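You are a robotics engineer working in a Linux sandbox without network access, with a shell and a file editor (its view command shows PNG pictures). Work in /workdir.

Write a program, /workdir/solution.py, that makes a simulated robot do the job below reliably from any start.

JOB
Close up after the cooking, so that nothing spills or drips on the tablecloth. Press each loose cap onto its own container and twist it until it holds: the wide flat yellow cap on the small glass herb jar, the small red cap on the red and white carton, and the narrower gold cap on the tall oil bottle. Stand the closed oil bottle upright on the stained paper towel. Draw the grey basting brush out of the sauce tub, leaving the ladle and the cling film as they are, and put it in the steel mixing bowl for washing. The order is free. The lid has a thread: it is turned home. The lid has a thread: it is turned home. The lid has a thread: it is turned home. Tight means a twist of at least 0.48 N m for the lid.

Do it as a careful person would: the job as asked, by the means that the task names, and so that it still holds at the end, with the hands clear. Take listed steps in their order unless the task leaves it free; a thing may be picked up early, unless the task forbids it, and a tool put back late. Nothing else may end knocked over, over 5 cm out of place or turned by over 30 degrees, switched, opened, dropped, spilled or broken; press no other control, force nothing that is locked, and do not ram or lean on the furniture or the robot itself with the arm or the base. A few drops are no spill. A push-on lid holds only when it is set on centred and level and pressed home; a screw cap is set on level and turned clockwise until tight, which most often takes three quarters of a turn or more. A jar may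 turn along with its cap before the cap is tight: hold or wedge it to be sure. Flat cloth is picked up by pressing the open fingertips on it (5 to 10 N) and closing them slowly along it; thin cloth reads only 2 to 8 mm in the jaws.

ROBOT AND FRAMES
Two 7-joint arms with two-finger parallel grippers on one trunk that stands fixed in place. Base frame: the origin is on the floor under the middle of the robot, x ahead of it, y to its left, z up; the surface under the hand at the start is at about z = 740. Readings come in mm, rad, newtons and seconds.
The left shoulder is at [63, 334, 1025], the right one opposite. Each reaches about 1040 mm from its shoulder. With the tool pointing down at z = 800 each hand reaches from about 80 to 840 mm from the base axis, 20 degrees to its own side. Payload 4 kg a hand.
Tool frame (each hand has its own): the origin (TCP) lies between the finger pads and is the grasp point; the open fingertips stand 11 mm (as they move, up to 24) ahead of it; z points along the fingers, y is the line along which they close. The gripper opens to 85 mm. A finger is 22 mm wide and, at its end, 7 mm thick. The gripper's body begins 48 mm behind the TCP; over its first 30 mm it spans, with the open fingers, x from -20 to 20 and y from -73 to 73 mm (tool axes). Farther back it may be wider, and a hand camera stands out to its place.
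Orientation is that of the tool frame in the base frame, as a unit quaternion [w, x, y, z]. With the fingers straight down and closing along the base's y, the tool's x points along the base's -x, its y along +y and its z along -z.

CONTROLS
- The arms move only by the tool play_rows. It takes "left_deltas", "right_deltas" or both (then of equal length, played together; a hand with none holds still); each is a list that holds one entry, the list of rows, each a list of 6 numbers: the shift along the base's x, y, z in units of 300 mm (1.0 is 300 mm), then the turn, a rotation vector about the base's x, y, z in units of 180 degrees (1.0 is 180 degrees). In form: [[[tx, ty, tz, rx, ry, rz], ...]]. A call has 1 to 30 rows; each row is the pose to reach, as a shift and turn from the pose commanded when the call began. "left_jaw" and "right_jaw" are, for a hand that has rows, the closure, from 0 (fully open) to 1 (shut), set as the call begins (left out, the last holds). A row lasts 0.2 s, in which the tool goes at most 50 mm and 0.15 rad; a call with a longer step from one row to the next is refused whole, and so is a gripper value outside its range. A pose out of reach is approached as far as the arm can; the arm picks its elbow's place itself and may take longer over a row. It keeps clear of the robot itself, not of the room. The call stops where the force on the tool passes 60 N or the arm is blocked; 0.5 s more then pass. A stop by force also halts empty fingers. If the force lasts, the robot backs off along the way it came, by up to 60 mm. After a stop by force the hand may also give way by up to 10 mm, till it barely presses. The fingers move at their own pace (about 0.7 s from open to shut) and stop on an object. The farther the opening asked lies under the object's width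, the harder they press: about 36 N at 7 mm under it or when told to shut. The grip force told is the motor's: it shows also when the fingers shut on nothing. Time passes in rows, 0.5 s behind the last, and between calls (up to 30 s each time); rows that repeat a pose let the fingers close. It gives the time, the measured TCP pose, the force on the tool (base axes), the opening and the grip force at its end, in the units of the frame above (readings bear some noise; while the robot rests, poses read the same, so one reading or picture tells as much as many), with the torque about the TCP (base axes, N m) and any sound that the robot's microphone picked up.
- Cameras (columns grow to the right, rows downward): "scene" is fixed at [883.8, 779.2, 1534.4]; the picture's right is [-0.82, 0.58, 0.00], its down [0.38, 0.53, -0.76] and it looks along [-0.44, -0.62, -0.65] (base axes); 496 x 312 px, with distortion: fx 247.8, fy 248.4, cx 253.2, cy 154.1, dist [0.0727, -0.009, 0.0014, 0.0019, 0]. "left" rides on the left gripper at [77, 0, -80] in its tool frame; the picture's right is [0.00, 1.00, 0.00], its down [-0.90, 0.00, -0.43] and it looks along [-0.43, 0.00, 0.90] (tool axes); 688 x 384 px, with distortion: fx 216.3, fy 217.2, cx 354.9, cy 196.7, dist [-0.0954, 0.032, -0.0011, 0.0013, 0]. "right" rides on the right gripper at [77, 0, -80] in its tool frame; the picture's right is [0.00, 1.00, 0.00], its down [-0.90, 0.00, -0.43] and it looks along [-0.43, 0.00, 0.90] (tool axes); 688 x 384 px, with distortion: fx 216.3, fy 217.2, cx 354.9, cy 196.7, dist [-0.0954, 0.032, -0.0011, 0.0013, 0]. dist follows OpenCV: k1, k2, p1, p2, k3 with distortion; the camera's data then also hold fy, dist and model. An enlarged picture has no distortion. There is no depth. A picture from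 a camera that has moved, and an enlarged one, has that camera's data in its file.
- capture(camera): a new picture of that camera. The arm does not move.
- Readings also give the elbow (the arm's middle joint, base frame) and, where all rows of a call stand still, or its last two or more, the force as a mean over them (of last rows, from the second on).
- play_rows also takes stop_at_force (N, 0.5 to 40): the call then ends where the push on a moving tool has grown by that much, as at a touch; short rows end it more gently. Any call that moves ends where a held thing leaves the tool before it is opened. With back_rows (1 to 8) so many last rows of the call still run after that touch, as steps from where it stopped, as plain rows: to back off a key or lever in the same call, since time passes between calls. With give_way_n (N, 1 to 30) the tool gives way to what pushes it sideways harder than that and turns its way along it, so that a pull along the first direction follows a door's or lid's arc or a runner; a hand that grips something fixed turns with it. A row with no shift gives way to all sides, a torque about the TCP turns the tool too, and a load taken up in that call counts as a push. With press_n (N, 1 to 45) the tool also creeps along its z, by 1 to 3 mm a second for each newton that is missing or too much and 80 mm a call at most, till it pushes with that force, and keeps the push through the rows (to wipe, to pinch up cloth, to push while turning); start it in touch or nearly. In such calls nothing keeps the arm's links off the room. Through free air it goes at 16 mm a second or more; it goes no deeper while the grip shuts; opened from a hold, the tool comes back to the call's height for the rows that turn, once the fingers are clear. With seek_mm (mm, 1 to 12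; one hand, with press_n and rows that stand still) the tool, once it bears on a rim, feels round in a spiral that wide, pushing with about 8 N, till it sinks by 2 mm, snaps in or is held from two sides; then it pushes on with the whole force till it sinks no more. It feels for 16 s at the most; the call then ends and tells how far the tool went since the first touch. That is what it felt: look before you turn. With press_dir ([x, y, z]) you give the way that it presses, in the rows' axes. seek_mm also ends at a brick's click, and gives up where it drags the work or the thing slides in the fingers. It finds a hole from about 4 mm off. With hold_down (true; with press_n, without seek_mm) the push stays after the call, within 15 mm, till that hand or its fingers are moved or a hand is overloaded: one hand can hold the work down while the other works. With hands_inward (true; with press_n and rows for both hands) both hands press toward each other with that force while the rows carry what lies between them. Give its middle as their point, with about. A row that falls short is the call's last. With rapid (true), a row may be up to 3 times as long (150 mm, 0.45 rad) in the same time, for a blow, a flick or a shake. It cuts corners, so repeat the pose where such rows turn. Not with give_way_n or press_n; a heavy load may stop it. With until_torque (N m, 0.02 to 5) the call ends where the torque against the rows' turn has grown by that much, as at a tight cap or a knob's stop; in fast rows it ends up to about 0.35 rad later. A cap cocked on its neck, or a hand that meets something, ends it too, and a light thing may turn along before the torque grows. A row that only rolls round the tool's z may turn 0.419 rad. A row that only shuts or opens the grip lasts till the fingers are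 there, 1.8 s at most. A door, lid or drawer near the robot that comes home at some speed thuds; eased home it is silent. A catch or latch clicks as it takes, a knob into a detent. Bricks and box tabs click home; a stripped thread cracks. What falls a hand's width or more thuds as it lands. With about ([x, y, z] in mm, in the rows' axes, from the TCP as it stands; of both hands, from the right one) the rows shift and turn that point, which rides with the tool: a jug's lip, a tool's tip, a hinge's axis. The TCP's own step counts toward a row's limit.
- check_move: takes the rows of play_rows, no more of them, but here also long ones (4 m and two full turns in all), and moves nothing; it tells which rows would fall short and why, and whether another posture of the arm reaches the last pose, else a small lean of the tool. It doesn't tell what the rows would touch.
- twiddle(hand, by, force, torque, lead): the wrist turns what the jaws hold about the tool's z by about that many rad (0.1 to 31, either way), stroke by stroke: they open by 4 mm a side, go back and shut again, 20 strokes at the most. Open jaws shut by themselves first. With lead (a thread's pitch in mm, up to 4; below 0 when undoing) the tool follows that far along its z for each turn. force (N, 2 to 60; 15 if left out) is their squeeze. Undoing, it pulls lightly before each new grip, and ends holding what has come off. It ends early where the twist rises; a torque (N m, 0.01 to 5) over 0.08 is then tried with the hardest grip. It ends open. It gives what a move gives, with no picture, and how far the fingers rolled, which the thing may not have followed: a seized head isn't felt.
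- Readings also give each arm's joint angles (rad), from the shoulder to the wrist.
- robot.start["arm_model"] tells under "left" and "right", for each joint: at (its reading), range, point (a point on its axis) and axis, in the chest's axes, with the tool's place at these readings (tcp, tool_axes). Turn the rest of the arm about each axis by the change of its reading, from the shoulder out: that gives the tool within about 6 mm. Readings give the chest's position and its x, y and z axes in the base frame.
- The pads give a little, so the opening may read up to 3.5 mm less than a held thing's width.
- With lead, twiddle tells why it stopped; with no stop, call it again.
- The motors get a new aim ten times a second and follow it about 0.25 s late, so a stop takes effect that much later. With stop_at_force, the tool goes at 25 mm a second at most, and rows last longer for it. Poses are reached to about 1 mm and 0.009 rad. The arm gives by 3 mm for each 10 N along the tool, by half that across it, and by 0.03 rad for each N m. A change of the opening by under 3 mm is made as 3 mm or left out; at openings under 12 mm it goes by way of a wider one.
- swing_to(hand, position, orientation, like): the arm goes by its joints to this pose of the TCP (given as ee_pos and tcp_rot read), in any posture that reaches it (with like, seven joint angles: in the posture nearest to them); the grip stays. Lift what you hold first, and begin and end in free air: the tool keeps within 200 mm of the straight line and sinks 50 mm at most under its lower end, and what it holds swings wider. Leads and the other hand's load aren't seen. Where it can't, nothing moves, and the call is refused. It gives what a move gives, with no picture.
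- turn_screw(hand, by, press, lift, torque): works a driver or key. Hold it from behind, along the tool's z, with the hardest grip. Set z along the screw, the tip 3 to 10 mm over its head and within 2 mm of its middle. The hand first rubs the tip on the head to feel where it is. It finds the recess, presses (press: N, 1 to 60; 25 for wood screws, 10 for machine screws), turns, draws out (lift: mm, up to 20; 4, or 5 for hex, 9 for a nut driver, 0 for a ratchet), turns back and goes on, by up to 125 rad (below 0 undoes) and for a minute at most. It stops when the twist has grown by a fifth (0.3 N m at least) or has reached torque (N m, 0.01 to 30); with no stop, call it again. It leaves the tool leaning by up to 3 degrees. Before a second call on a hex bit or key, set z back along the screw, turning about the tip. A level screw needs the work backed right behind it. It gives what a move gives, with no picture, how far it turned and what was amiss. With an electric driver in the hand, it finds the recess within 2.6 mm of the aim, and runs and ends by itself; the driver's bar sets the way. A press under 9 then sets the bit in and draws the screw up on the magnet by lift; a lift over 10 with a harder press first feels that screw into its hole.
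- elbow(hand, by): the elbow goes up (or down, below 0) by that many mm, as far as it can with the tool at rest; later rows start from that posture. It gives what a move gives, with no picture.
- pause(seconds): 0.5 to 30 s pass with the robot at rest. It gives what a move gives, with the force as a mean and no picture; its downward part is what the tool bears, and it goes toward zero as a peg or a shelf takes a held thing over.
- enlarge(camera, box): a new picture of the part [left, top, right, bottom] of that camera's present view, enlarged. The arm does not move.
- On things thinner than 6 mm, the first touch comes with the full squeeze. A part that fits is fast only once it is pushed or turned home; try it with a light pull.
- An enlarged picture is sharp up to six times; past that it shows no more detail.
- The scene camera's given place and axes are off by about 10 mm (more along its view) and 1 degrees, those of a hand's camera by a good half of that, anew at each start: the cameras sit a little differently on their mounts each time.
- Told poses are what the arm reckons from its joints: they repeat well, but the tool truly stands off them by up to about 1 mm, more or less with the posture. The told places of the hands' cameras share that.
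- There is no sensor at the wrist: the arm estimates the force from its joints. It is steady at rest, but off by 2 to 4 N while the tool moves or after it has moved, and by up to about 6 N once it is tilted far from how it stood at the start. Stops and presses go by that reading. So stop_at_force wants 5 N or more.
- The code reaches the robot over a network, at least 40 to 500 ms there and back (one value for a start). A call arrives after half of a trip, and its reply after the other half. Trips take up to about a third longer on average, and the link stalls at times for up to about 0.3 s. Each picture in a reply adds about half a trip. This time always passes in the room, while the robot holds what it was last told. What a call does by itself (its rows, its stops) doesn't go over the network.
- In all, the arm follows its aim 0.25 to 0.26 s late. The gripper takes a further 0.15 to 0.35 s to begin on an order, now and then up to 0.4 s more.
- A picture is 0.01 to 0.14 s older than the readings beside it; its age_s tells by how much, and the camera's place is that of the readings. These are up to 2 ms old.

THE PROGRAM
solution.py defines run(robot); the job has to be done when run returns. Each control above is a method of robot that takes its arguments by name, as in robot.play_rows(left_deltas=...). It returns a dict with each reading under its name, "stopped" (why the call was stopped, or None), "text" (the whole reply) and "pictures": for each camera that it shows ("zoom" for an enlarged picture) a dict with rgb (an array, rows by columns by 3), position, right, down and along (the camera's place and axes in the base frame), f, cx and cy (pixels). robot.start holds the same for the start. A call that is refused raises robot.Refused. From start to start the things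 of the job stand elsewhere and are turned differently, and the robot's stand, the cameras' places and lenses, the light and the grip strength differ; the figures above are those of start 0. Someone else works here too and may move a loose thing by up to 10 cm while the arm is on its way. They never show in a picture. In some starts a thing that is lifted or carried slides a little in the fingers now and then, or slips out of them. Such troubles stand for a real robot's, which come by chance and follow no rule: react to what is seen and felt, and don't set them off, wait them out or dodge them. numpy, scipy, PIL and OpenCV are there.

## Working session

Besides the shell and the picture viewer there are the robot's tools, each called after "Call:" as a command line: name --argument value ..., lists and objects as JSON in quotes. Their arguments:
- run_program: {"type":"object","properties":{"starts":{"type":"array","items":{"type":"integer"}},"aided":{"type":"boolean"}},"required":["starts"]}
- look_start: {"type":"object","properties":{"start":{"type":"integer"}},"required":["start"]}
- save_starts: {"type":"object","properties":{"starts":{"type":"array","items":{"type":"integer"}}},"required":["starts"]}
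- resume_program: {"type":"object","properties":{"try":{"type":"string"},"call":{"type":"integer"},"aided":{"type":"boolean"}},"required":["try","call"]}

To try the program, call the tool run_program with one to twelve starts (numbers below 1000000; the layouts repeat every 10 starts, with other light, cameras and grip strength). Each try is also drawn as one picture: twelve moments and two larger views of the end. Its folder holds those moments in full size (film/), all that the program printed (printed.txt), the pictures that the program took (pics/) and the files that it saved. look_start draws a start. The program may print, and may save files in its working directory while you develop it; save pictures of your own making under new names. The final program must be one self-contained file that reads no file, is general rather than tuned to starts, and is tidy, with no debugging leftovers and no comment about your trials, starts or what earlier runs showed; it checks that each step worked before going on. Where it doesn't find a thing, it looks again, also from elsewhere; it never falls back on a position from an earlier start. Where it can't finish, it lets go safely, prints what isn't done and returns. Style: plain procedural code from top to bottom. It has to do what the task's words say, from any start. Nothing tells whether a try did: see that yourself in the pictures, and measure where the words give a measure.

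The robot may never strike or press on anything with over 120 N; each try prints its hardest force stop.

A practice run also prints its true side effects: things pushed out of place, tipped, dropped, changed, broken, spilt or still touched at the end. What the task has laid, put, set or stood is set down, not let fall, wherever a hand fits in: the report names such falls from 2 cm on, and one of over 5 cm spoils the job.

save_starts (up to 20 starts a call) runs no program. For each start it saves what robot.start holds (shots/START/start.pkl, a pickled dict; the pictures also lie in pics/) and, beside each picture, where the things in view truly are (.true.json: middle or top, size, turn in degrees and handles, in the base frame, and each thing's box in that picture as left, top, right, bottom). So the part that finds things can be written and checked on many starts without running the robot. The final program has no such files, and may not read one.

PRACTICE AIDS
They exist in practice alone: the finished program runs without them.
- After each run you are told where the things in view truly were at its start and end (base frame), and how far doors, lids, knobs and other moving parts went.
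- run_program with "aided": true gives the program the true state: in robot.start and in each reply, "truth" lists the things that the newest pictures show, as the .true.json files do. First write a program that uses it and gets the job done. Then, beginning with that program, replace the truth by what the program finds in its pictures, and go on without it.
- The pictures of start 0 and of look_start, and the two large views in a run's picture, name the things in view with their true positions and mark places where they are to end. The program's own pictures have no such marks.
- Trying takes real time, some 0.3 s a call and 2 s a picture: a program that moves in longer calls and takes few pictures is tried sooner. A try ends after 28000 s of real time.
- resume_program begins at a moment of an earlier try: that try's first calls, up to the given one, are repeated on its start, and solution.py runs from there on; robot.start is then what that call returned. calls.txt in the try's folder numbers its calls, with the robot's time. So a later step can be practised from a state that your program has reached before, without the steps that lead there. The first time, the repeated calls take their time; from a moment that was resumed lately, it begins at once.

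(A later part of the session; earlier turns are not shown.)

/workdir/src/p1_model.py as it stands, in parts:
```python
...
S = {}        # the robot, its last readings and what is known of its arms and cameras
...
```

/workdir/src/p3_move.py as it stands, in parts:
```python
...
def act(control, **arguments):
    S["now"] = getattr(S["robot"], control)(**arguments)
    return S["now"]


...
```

```bash
cd /workdir && python3 - <<'E'
s=open('src/p3_move.py').read()
s=s.replace('''    S["now"] = getattr(S["robot"], control)(**arguments)
    return S["now"]''','''    reply = getattr(S["robot"], control)(**arguments)
    S["now"] = {**S["now"], **reply}
    return reply''')
open('src/p3_move.py','w').write(s)
E
cat > build.sh <<'E'
cat src/p1_model.py src/p2_plan.py src/p3_move.py src/p4_truth.py src/p5_steps.py > solution.py
E
sh build.sh; python3 -c "import solution"
```

```text
(no output)
```

Call:
run_program --starts '[7]' --aided true

```text
start 7: the program crashed; ended at 303 s after 161 calls; force stops 0; side effects: none; picture: runs/012_start7/film.png
truly, at the start (base frame, mm): spice jar middle [530.0, -122.0, 790.0], turned 30.0 degrees; passata carton middle [349.0, -287.0, 806.0], turned -158.0 degrees; olive oil bottle middle [526.0, -240.0, 884.0], turned -84.0 degrees; stained paper towel middle [458.0, 238.0, 741.0], its own corners [[333.0, 123.0, 740.0], [583.0, 125.0, 741.0], [582.0, 353.0, 740.0], [330.0, 351.0, 740.0]], 100% lying open; basting brush middle [739.0, 443.0, 837.0], turned -11.0 degrees; steel mixing bowl middle [428.0, -612.0, 795.0], turned 173.0 degrees; lid middle [430.0, 20.0, 749.0], turned 0.0 degrees; lid middle [430.0, -200.0, 750.0], turned 0.0 degrees; lid middle [430.0, -80.0, 745.0], turned 0.0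 degrees; clean paper towel middle [478.0, 205.0, 740.0], its own corners [[364.0, 90.0, 740.0], [592.0, 90.0, 740.0], [592.0, 320.0, 740.0], [364.0, 320.0, 740.0]], 100% lying open
truly, at the end (base frame, mm): spice jar middle [530.0, -122.0, 790.0], turned 30.0 degrees; passata carton middle [348.0, -288.0, 806.0], turned -159.0 degrees; olive oil bottle middle [526.0, -240.0, 884.0], turned -84.0 degrees; stained paper towel middle [458.0, 238.0, 741.0], its own corners [[333.0, 123.0, 740.0], [583.0, 125.0, 741.0], [582.0, 353.0, 740.0], [330.0, 351.0, 740.0]], 100% lying open; basting brush middle [739.0, 443.0, 837.0], turned -11.0 degrees; steel mixing bowl middle [428.0, -612.0, 795.0], turned 173.0 degrees; lid middle [534.0, -129.0, 842.0], turned 87.0 degrees; lid middle [497.0, 36.0, 750.0], turned -35.0 degrees; clean paper towel middle [478.0, 205.0, 740.0], its own corners [[364.0, 90.0, 740.0], [592.0, 90.0, 740.0], [592.0, 320.0, 740.0], [364.0, 320.0, 740.0]], 100% lying open; piece of mozzarella middle [694.0, -25.0, 754.0], turned 167.0 degrees; cling film middle [637.0, 411.0, 817.0], turned -7.0 degrees; glass bowl middle [683.0, 221.0, 783.0], turned 0.0 degrees; piece of mozzarella middle [673.0, -91.0, 754.0], turned 114.0 degrees; lid middle [348.0, -288.0, 871.0], turned 144.0 degrees; egg yolk middle [657.0, 210.0, 749.0]; bacon rasher middle [430.0, 457.0, 764.0]
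7.4, 890.4] yaw 2.31 F [0.0, 1.0, -0.6] Tz 0.46 -0.34 w 26.9 42.5 q7 -1.187  ['head pan, tilt: [-0.243, 1.082]']
tighten r 235.2 [348.1, -287.5, 890.4] yaw 2.28 F [-0.3, 0.5, -0.1] Tz 0.54 -0.36 w 26.9 42.4 q7 -1.215  ['head pan, tilt: [-0.243, 1.082]']
tighten r 236.4 [348.1, -287.4, 890.4] yaw 2.24 F [-0.1, 0.0, 1.9] Tz 0.46 -0.42 w 26.9 42.7 q7 -1.244  ['head pan, tilt: [-0.243, 1.082]']
tighten r 237.5 [348.1, -287.4, 890.3] yaw 2.21 F [-0.3, 0.3, -0.3] Tz 0.28 -0.47 w 26.9 42.4 q7 -1.278  ['head pan, tilt: [-0.243, 1.082]']
tighten r 238.7 [348.1, -287.4, 890.3] yaw 2.17 F [-0.6, 1.4, 0.5] Tz 0.31 -0.42 w 26.9 42.8 q7 -1.309  ['head pan, tilt: [-0.243, 1.082]']
tighten r 239.9 [348.1, -287.4, 890.3] yaw 2.13 F [-0.1, 1.0, -0.7] Tz 0.44 -0.43 w 26.9 42.8 q7 -1.34  ['head pan, tilt: [-0.243, 1.082]']
{'name': 'lid', 'centre': [348.0, -288.0, 871.0], 'size': [27.0, 27.0, 11.0], 'yaw': 143.0, 'tilt': 0, 'foot_top_z': [866.0, 877.0]} {'name': 'passata carton', 'centre': [348.0, -288.0, 807.0], 'size': [75.0, 47.0, 133.0], 'yaw': -160.0, 'tilt': 0, 'foot_top_z': [740.0, 873.0]}
grip gold cap r 293.6 [430.5, -199.6, 767.6] yaw 0.18 F [1.3, -0.4, 0.3] Tz -0.1 0.04 w 32.5 43.3 q7 2.499  ['head pan, tilt: [-0.243, 1.082]']
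lifted gold cap r 295.8 [429.6, -200.0, 886.7] yaw 0.17 F [1.4, 1.7, 0.7] Tz -0.02 0.09 w 32.5 43.2 q7 2.658  ['head pan, tilt: [-0.243, 1.082]']
Traceback (most recent call last):
  File "solution.py", line 879, in run
    close(name, plan)
    ~~~~~^^^^^^^^^^^^
  File "solution.py", line 801, in close
    locate(name)
    ~~~~~~^^^^^^
  File "solution.py", line 665, in locate
    hover("right", at(THINGS[name], height), (240, 300, 400) if name != "bottle" else (190, 240))
    ~~~~~^^^^^^^^^^^^^^^^^^^^^^^^^^^^^^^^^^^^^^^^^^^^^^^^^^^^^^^^^^^^^^^^^^^^^^^^^^^^^^^^^^^^^^^^
  File "solution.py", line 660, in hover
    return go(hand, pos, rot, q)
  File "solution.py", line 598, in go
    hop(hand, *(part[0] for part in forward(hand, stop)[:2]), stop)
    ~~~^^^^^^^^^^^^^^^^^^^^^^^^^^^^^^^^^^^^^^^^^^^^^^^^^^^^^^^^^^^^
  File "solution.py", line 570, in hop
    raise Trouble(f"{hand} hand: {reply['stopped']}")
<run_path>.Trouble: right hand: stopped (right hand): the held thing left the tool; the commanded pose is now the measured one
```

```bash
cd /workdir; sed "s/\['head pan.*//" runs/012_start7/printed.txt; ls runs/012_start7
```

```text
grip yellow cap r 42.5 [430.3, 20.4, 766.1] yaw -3.14 F [1.1, 1.9, -0.6] Tz -0.02 0.02 w 38.8 42.4 q7 -0.826  
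lifted yellow cap r 44.8 [430.2, 19.5, 886.9] yaw -3.14 F [-0.2, 0.1, -0.8] Tz -0.36 0.0 w 38.8 42.3 q7 -0.799  
hold jar az-75 dip17 up z47 w43 st1.5 yaw -0.62
around jar l 78.2 [528.2, -116.0, 786.8] yaw 1.83 F [-2.7, 1.6, 1.0] Tz -0.12 0.18 w 69.2 0.0 q7 -0.003  
hold jar l 80.5 [528.2, -115.8, 787.2] yaw 1.82 F [-2.6, 0.0, -0.4] Tz -0.1 0.2 w 41.1 42.1 q7 -0.012  
over r 93.3 [529.2, -121.7, 870.6] yaw -0.62 F [-0.6, 2.9, -0.2] Tz 0.07 0.21 w 38.4 40.8 q7 2.086  
touch 14.9 r 97.1 [530.5, -121.8, 851.3] yaw -0.62 F [0.6, 2.1, 0.2] Tz -0.18 0.22 w 38.4 41.6 q7 2.079  
press 14.9 r 99.1 [531.0, -121.7, 851.3] yaw -0.62 F [-1.8, -0.7, 11.6] Tz -0.18 0.21 w 38.4 40.1 q7 2.079  
{'name': 'lid', 'centre': [532.0, -122.0, 849.0], 'size': [39.0, 39.0, 18.0], 'yaw': 145.0, 'tilt': 0, 'foot_top_z': [840.0, 858.0]} {'name': 'spice jar', 'centre': [530.0, -122.0, 790.0], 'size': [43.0, 43.0, 100.0], 'yaw': 30.0, 'tilt': 0, 'foot_top_z': [740.0, 840.0]}
stroke 0.51 15.2 r 101.4 [532.4, -124.6, 851.0] yaw -1.13 F [0.5, 1.2, 0.4] Tz 0.02 0.18 w 38.4 40.2 q7 1.644 stopped in row 6 (right hand): the torque grew by the amount asked; the commanded pose is  
tighten r 102.6 [532.4, -124.5, 851.0] yaw -1.16 F [-1.7, 2.1, 0.1] Tz 0.03 0.18 w 38.4 40.3 q7 1.616  
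tighten r 103.8 [532.3, -124.5, 851.0] yaw -1.20 F [1.4, 0.4, 0.5] Tz -0.08 0.16 w 38.4 40.0 q7 1.585  
tighten r 105.0 [532.3, -124.5, 851.0] yaw -1.23 F [0.0, 1.3, -1.5] Tz -0.09 0.17 w 38.4 40.3 q7 1.557  
tighten r 106.2 [532.5, -124.3, 850.9] yaw -1.26 F [-0.2, 2.4, 1.4] Tz 0.02 0.19 w 38.4 40.3 q7 1.529  
tighten r 107.4 [532.4, -124.6, 851.0] yaw -1.30 F [-0.3, 1.4, 0.2] Tz -0.1 0.19 w 38.4 40.6 q7 1.501  
tighten r 108.6 [532.3, -124.5, 851.0] yaw -1.33 F [-1.4, 2.1, -0.7] Tz 0.04 0.17 w 38.4 40.6 q7 1.471  
tighten r 109.8 [532.3, -124.0, 851.1] yaw -1.37 F [-0.4, 0.6, 1.6] Tz -0.04 0.16 w 38.4 40.4 q7 1.438  
tighten r 111.1 [532.2, -124.5, 851.2] yaw -1.40 F [0.4, 0.2, -0.6] Tz -0.08 0.17 w 38.4 40.4 q7 1.412  
tighten r 112.3 [532.1, -124.8, 851.3] yaw -1.44 F [-2.6, -0.7, 1.8] Tz 0.06 0.27 w 38.4 40.5 q7 1.375  
tighten r 113.5 [532.0, -124.8, 851.2] yaw -1.48 F [-2.5, 0.2, 0.3] Tz -0.1 0.23 w 38.4 40.2 q7 1.347  
{'name': 'lid', 'centre': [532.0, -126.0, 849.0], 'size': [39.0, 39.0, 18.0], 'yaw': 95.0, 'tilt': 0, 'foot_top_z': [840.0, 858.0]} {'name': 'spice jar', 'centre': [530.0, -121.0, 790.0], 'size': [43.0, 43.0, 100.0], 'yaw': 30.0, 'tilt': 0, 'foot_top_z': [740.0, 840.0]}
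grip red cap r 156.0 [430.3, -80.7, 766.3] yaw -2.79 F [-0.1, 1.9, -0.2] Tz -0.03 -0.16 w 26.9 42.4 q7 -0.278  
lifted red cap r 158.5 [429.5, -80.1, 887.5] yaw -2.79 F [-1.7, 0.5, 0.5] Tz -0.22 -0.21 w 26.9 43.1 q7 -0.265  
hold carton az-68 dip6 up z70 w75 st2.4 yaw -1.80
around carton l 193.0 [349.1, -287.1, 810.1] yaw 2.00 F [-4.5, 2.4, -0.2] Tz -0.22 0.42 w 85.2 0.1 q7 0.161  
hold carton l 194.9 [348.7, -286.5, 810.6] yaw 2.00 F [-3.2, 3.7, 3.3] Tz -0.22 0.4 w 73.3 16.3 q7 0.162  
over r 202.9 [349.4, -287.7, 904.9] yaw -1.79 F [-0.2, 1.1, 1.2] Tz -0.06 0.35 w 26.9 43.0 q7 1.187  
touch 4.6 r 206.2 [348.2, -287.6, 894.7] yaw -1.79 F [1.0, 0.8, 0.4] Tz -0.01 0.37 w 26.9 42.8 q7 1.178 stopped in row 9 (right hand): the force on the tool changed by as much as was asked; the  
press 4.6 r 208.3 [348.4, -287.6, 894.7] yaw -1.79 F [-2.9, 0.6, 10.9] Tz -0.02 0.37 w 26.9 43.1 q7 1.18  
{'name': 'lid', 'centre': [348.0, -288.0, 874.0], 'size': [27.0, 27.0, 11.0], 'yaw': 55.0, 'tilt': 0, 'foot_top_z': [868.0, 880.0]} {'name': 'passata carton', 'centre': [348.0, -288.0, 807.0], 'size': [75.0, 47.0, 133.0], 'yaw': -158.0, 'tilt': 0, 'foot_top_z': [740.0, 873.0]}
stroke 2.40 6.1 r 214.3 [348.4, -287.9, 893.2] yaw 2.09 F [-0.3, 0.5, 5.8] Tz -0.06 0.25 w 26.9 42.5 q7 -1.089  
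stroke 4.42 8.8 r 228.0 [348.1, -287.8, 890.5] yaw 2.47 F [-0.7, 2.5, 0.6] Tz -0.16 0.34 w 26.9 43.1 q7 -1.042 stopped in row 21 (right hand): the torque grew by the amount asked; the commanded pose is 
tighten r 229.2 [348.2, -287.5, 890.5] yaw 2.44 F [-0.9, 1.5, -0.2] Tz 0.3 -0.19 w 26.9 42.8 q7 -1.066  
tighten r 230.3 [348.2, -287.5, 890.4] yaw 2.41 F [-0.2, 1.4, -0.1] Tz 0.39 -0.3 w 26.9 43.0 q7 -1.096  
tighten r 231.6 [348.1, -287.5, 890.4] yaw 2.38 F [0.5, 1.7, -0.3] Tz 0.37 -0.27 w 26.9 42.7 q7 -1.124  
tighten r 232.8 [348.1, -287.5, 890.4] yaw 2.34 F [-0.7, 1.8, 0.8] Tz 0.32 -0.31 w 26.9 42.9 q7 -1.157  
tighten r 234.0 [348.1, -287.4, 890.4] yaw 2.31 F [0.0, 1.0, -0.6] Tz 0.46 -0.34 w 26.9 42.5 q7 -1.187  
tighten r 235.2 [348.1, -287.5, 890.4] yaw 2.28 F [-0.3, 0.5, -0.1] Tz 0.54 -0.36 w 26.9 42.4 q7 -1.215  
tighten r 236.4 [348.1, -287.4, 890.4] yaw 2.24 F [-0.1, 0.0, 1.9] Tz 0.46 -0.42 w 26.9 42.7 q7 -1.244  
tighten r 237.5 [348.1, -287.4, 890.3] yaw 2.21 F [-0.3, 0.3, -0.3] Tz 0.28 -0.47 w 26.9 42.4 q7 -1.278  
tighten r 238.7 [348.1, -287.4, 890.3] yaw 2.17 F [-0.6, 1.4, 0.5] Tz 0.31 -0.42 w 26.9 42.8 q7 -1.309  
tighten r 239.9 [348.1, -287.4, 890.3] yaw 2.13 F [-0.1, 1.0, -0.7] Tz 0.44 -0.43 w 26.9 42.8 q7 -1.34  
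{'name': 'lid', 'centre': [348.0, -288.0, 871.0], 'size': [27.0, 27.0, 11.0], 'yaw': 143.0, 'tilt': 0, 'foot_top_z': [866.0, 877.0]} {'name': 'passata carton', 'centre': [348.0, -288.0, 807.0], 'size': [75.0, 47.0, 133.0], 'yaw': -160.0, 'tilt': 0, 'foot_top_z': [740.0, 873.0]}
grip gold cap r 293.6 [430.5, -199.6, 767.6] yaw 0.18 F [1.3, -0.4, 0.3] Tz -0.1 0.04 w 32.5 43.3 q7 2.499  
lifted gold cap r 295.8 [429.6, -200.0, 886.7] yaw 0.17 F [1.4, 1.7, 0.7] Tz -0.02 0.09 w 32.5 43.2 q7 2.658  
Traceback (most recent call last):
  File "solution.py", line 879, in run
    close(name, plan)
    ~~~~~^^^^^^^^^^^^
  File "solution.py", line 801, in close
    locate(name)
    ~~~~~~^^^^^^
  File "solution.py", line 665, in locate
    hover("right", at(THINGS[name], height), (240, 300, 400) if name != "bottle" else (190, 240))
    ~~~~~^^^^^^^^^^^^^^^^^^^^^^^^^^^^^^^^^^^^^^^^^^^^^^^^^^^^^^^^^^^^^^^^^^^^^^^^^^^^^^^^^^^^^^^^
  File "solution.py", line 660, in hover
    return go(hand, pos, rot, q)
  File "solution.py", line 598, in go
    hop(hand, *(part[0] for part in forward(hand, stop)[:2]), stop)
    ~~~^^^^^^^^^^^^^^^^^^^^^^^^^^^^^^^^^^^^^^^^^^^^^^^^^^^^^^^^^^^^
  File "solution.py", line 570, in hop
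    raise Trouble(f"{hand} hand: {reply['stopped']}")
<run_path>.Trouble: right hand: stopped (right hand): the held thing left the tool; the commanded pose is now the measured one
calls.txt
d001_survey.pkl
d002_survey.pkl
d003_survey.pkl
d004_surveyl.pkl
d005_yellowcap.pkl
d006_grippedyellowcap.pkl
d007_jar.pkl
d008_jar.pkl
d009_sidejar.pkl
d010_inhandjar.pkl
d011_closedjar.pkl
d012_redcap.pkl
d013_grippedredcap.pkl
d014_carton.pkl
d015_carton.pkl
d016_sidecarton.pkl
d017_inhandcarton.pkl
d018_closedcarton.pkl
d019_goldcap.pkl
d020_grippedgoldcap.pkl
film
film.png
pics
printed.txt
solution.py
```

View /workdir/runs/012_start7/film.png

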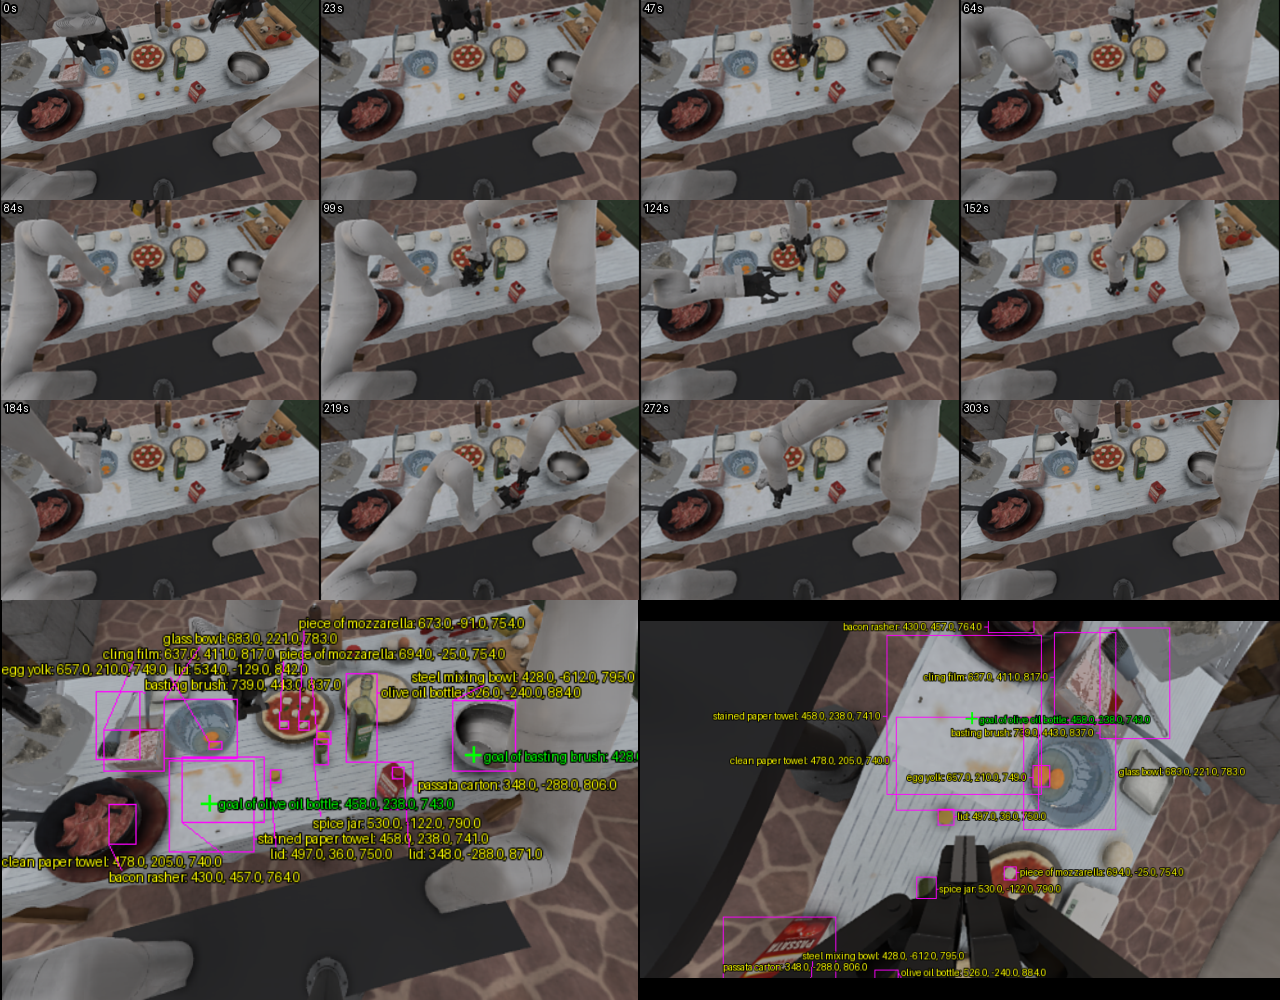

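```bash
cd /workdir && cat mont.py vis.py | head -80; cat > show.py <<'E'
import sys,pickle,glob,cv2,numpy as np
out,cols,w=sys.argv[1],int(sys.argv[2]),int(sys.argv[3])
ims=[]
for f in sys.argv[4:]:
    d=pickle.load(open(f,'rb')); im=np.ascontiguousarray(np.asarray(d['pic']['rgb'])[...,::-1]).astype(np.uint8)
    im=cv2.resize(im,(w,int(im.shape[0]*w/im.shape[1])),interpolation=cv2.INTER_AREA)
    cv2.putText(im,f.split('/')[-1][:-4],(4,14),0,.45,(0,255,255),1); ims.append(im)
h=max(i.shape[0] for i in ims)
ims=[np.pad(i,((0,h-i.shape[0]),(0,0),(0,0))) for i in ims]
while len(ims)%cols: ims.append(np.zeros_like(ims[0]))
cv2.imwrite(out,np.vstack([np.hstack(ims[i:i+cols]) for i in range(0,len(ims),cols)]))
E
python3 show.py v/a.png 4 400 runs/012_start7/d00[5-9]* runs/012_start7/d01* runs/012_start7/d02*; sed -n 1,200p runs/012_start7/calls.txt | cut -c1-150 | sed -n 25,60p
```

```text
import sys,cv2,numpy as np
out=sys.argv[1]; cols=int(sys.argv[2]); sc=float(sys.argv[3]); fs=sys.argv[4:]
ims=[cv2.imread(f) for f in fs]
H=max(i.shape[0] for i in ims); W=max(i.shape[1] for i in ims)
rows=(len(ims)+cols-1)//cols
M=np.zeros((rows*H,cols*W,3),np.uint8)
for k,i in enumerate(ims):
    i=i.copy()
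    cv2.putText(i,fs[k].split('/')[-1][:-4],(3,14),0,0.5,(255,0,255),1)
    M[k//cols*H:k//cols*H+i.shape[0],k%cols*W:k%cols*W+i.shape[1]]=i
if sc!=1: M=cv2.resize(M,None,fx=sc,fy=sc,interpolation=cv2.INTER_AREA)
cv2.imwrite(out,M)
from lib import *
import json
def L(f):
    if f.endswith('.pkl'): return pickle.load(open(f,'rb'))
    p=json.load(open(f[:-4]+'.json')); p={k:(np.array(v) if isinstance(v,list) else v) for k,v in p.items()}; p['rgb']=cv2.imread(f)[:,:,::-1].copy(); return p
def rect(p,o,u,v,ur,vr,s=2.0,grid=20,gamma=0.7):
    us=np.arange(ur[0],ur[1],1/s); vs=np.arange(vr[1],vr[0],-1/s)
    U,V=np.meshgrid(us,vs); W=np.array(o,float)+U[...,None]*np.array(u)+V[...,None]*np.array(v)
    uv=project(p,W).astype(np.float32)
    im=cv2.remap(p['rgb'],uv[...,0],uv[...,1],cv2.INTER_LINEAR)[:,:,::-1]
    im=(255*(im/255.)**gamma).astype(np.uint8).copy(); g=im.copy()
    if grid:
        for x in range(int(np.ceil(ur[0]/grid))*grid,ur[1],grid):
            c=int((x-ur[0])*s); cv2.line(g,(c,0),(c,g.shape[0]),(0,200,255),1); cv2.putText(im,str(x),(c,10),0,0.33,(255,0,255),1)
        for z in range(int(np.ceil(vr[0]/grid))*grid,vr[1],grid):
            c=int((vr[1]-z)*s); cv2.line(g,(0,c),(g.shape[1],c),(0,200,255),1); cv2.putText(im,str(z),(0,c),0,0.33,(255,0,255),1)
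    return cv2.addWeighted(im,.7,g,.3,0)
def hcat(ims):
    H=max(i.shape[0] for i in ims); return np.hstack([np.pad(i,((0,H-i.shape[0]),(0,0),(0,0))) for i in ims])
def vcat(ims):
    W=max(i.shape[1] for i in ims); return np.vstack([np.pad(i,((0,0),(0,W-i.shape[1]),(0,0))) for i in ims])
25 44.8 s play_rows
26 47.0 s swing_to
27 47.2 s enlarge
28 50.0 s swing_to
29 52.5 s swing_to
30 54.9 s swing_to
31 57.5 s swing_to
32 60.1 s swing_to
33 61.7 s play_rows
34 64.4 s swing_to
35 67.7 s swing_to
36 70.9 s swing_to
37 74.0 s swing_to
38 78.2 s play_rows
39 80.5 s play_rows
40 81.6 s swing_to
41 81.9 s enlarge
42 83.8 s swing_to
43 85.6 s swing_to
44 87.3 s swing_to
45 89.0 s swing_to
46 90.4 s play_rows
47 91.4 s play_rows
48 92.3 s play_rows
49 93.3 s play_rows
50 93.6 s enlarge
51 94.0 s enlarge
52 97.1 s play_rows
53 99.1 s play_rows
54 101.4 s play_rows
55 102.6 s play_rows
56 103.8 s play_rows
57 105.0 s play_rows
58 106.2 s play_rows
59 107.4 s play_rows
60 108.6 s play_rows
```

View /workdir/v/a.png

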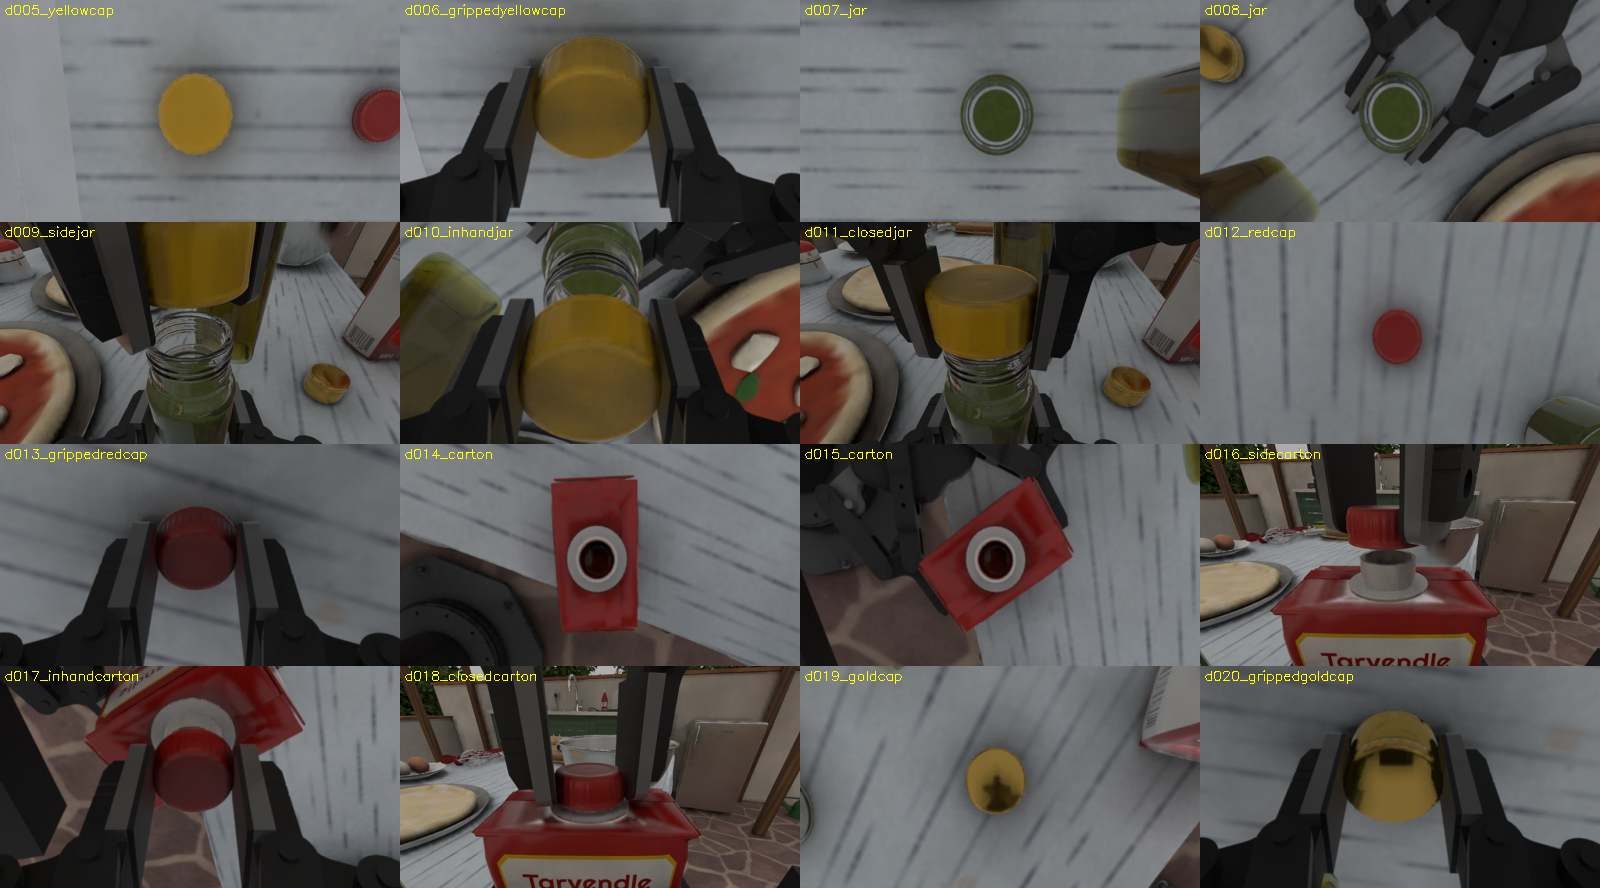

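```bash
cd /workdir && python3 show.py v/a.png 2 688 runs/012_start7/d00[1-4]*; python3 - <<'E'
import pickle,glob,numpy as np
np.set_printoptions(precision=1,suppress=True)
for f in sorted(glob.glob('runs/012_start7/d*.pkl')):
    d=pickle.load(open(f,'rb')); pos,rot=d['pose']['right']
    out=f[-22:]+' '+str(d['pic']['rgb'].shape)+' f%.0f '%d['pic']['f']
    for c in ('yellow cap','red cap','gold cap'):
        t=d['truth'].get(c)
        if t and np.linalg.norm(t['centre']-pos)<60: out+=f"{c} {rot.T@(t['centre']-pos)} tilt {t.get('tilt')}"
    print(out)
print(d['pic'].keys())
E
cat start0/pics/000_right.json; tail -20 runs/012_start7/calls.txt
```

```text
start7/d001_survey.pkl (384, 688, 3) f216 
start7/d002_survey.pkl (384, 688, 3) f216 
start7/d003_survey.pkl (384, 688, 3) f216 
tart7/d004_surveyl.pkl (384, 688, 3) f216 
rt7/d005_yellowcap.pkl (382, 688, 3) f711 
6_grippedyellowcap.pkl (382, 688, 3) f588 yellow cap [-0.4  0.4 17.1] tilt 0
12_start7/d007_jar.pkl (382, 688, 3) f704 yellow cap [ 0.1 -0.1 17.4] tilt 0
12_start7/d008_jar.pkl (382, 688, 3) f711 yellow cap [-1.2  0.4  7.1] tilt 1
tart7/d009_sidejar.pkl (382, 688, 3) f334 yellow cap [-0.8  0.2  1.6] tilt 1
rt7/d010_inhandjar.pkl (382, 688, 3) f628 yellow cap [-0.8  0.2  1.6] tilt 1
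rt7/d011_closedjar.pkl (382, 688, 3) f339 yellow cap [-1.2 -0.1  2.2] tilt 0
start7/d012_redcap.pkl (382, 688, 3) f704 
d013_grippedredcap.pkl (382, 688, 3) f628 red cap [-0.4  0.1 20.3] tilt 0
start7/d014_carton.pkl (382, 688, 3) f704 red cap [ 0.1 -0.8 20. ] tilt 0
start7/d015_carton.pkl (382, 688, 3) f704 red cap [ 0.1 -0.1 21.1] tilt 0
t7/d016_sidecarton.pkl (382, 688, 3) f332 red cap [-0.3 -0.2 20.9] tilt 0
/d017_inhandcarton.pkl (382, 688, 3) f629 red cap [-0.3 -0.2 20.9] tilt 0
/d018_closedcarton.pkl (382, 688, 3) f330 red cap [ 0.5  0.3 19.3] tilt 0
tart7/d019_goldcap.pkl (382, 688, 3) f704 
020_grippedgoldcap.pkl (382, 688, 3) f588 gold cap [ 0.5 -0.3 16.6] tilt 0
dict_keys(['position', 'right', 'down', 'along', 'f', 'cx', 'cy', 'age_s', 'rgb'])
{"position": [260.3, -312.1, 1300.7], "right": [-0.0018, 1.0, 0.0007], "down": [0.9036, 0.0013, 0.4284], "along": [0.4284, 0.0015, -0.9036], "f": 216.3, "cx": 354.9, "cy": 196.7, "fy": 217.2, "dist": [-0.0954, 0.032, -0.0011, 0.0013, 0], "model": "radial", "age_s": 0.044}141 264.3 s swing_to
142 264.6 s enlarge
143 266.1 s play_rows
144 272.2 s swing_to
145 278.1 s swing_to
146 280.2 s swing_to
147 282.4 s swing_to
148 283.7 s play_rows
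149 284.7 s play_rows
150 285.8 s play_rows
151 286.7 s play_rows
152 288.9 s play_rows
153 289.9 s play_rows
154 290.9 s play_rows
155 291.9 s play_rows
156 293.6 s play_rows
157 293.8 s enlarge
158 295.8 s play_rows
159 300.3 s swing_to
160 302.8 s swing_to
```

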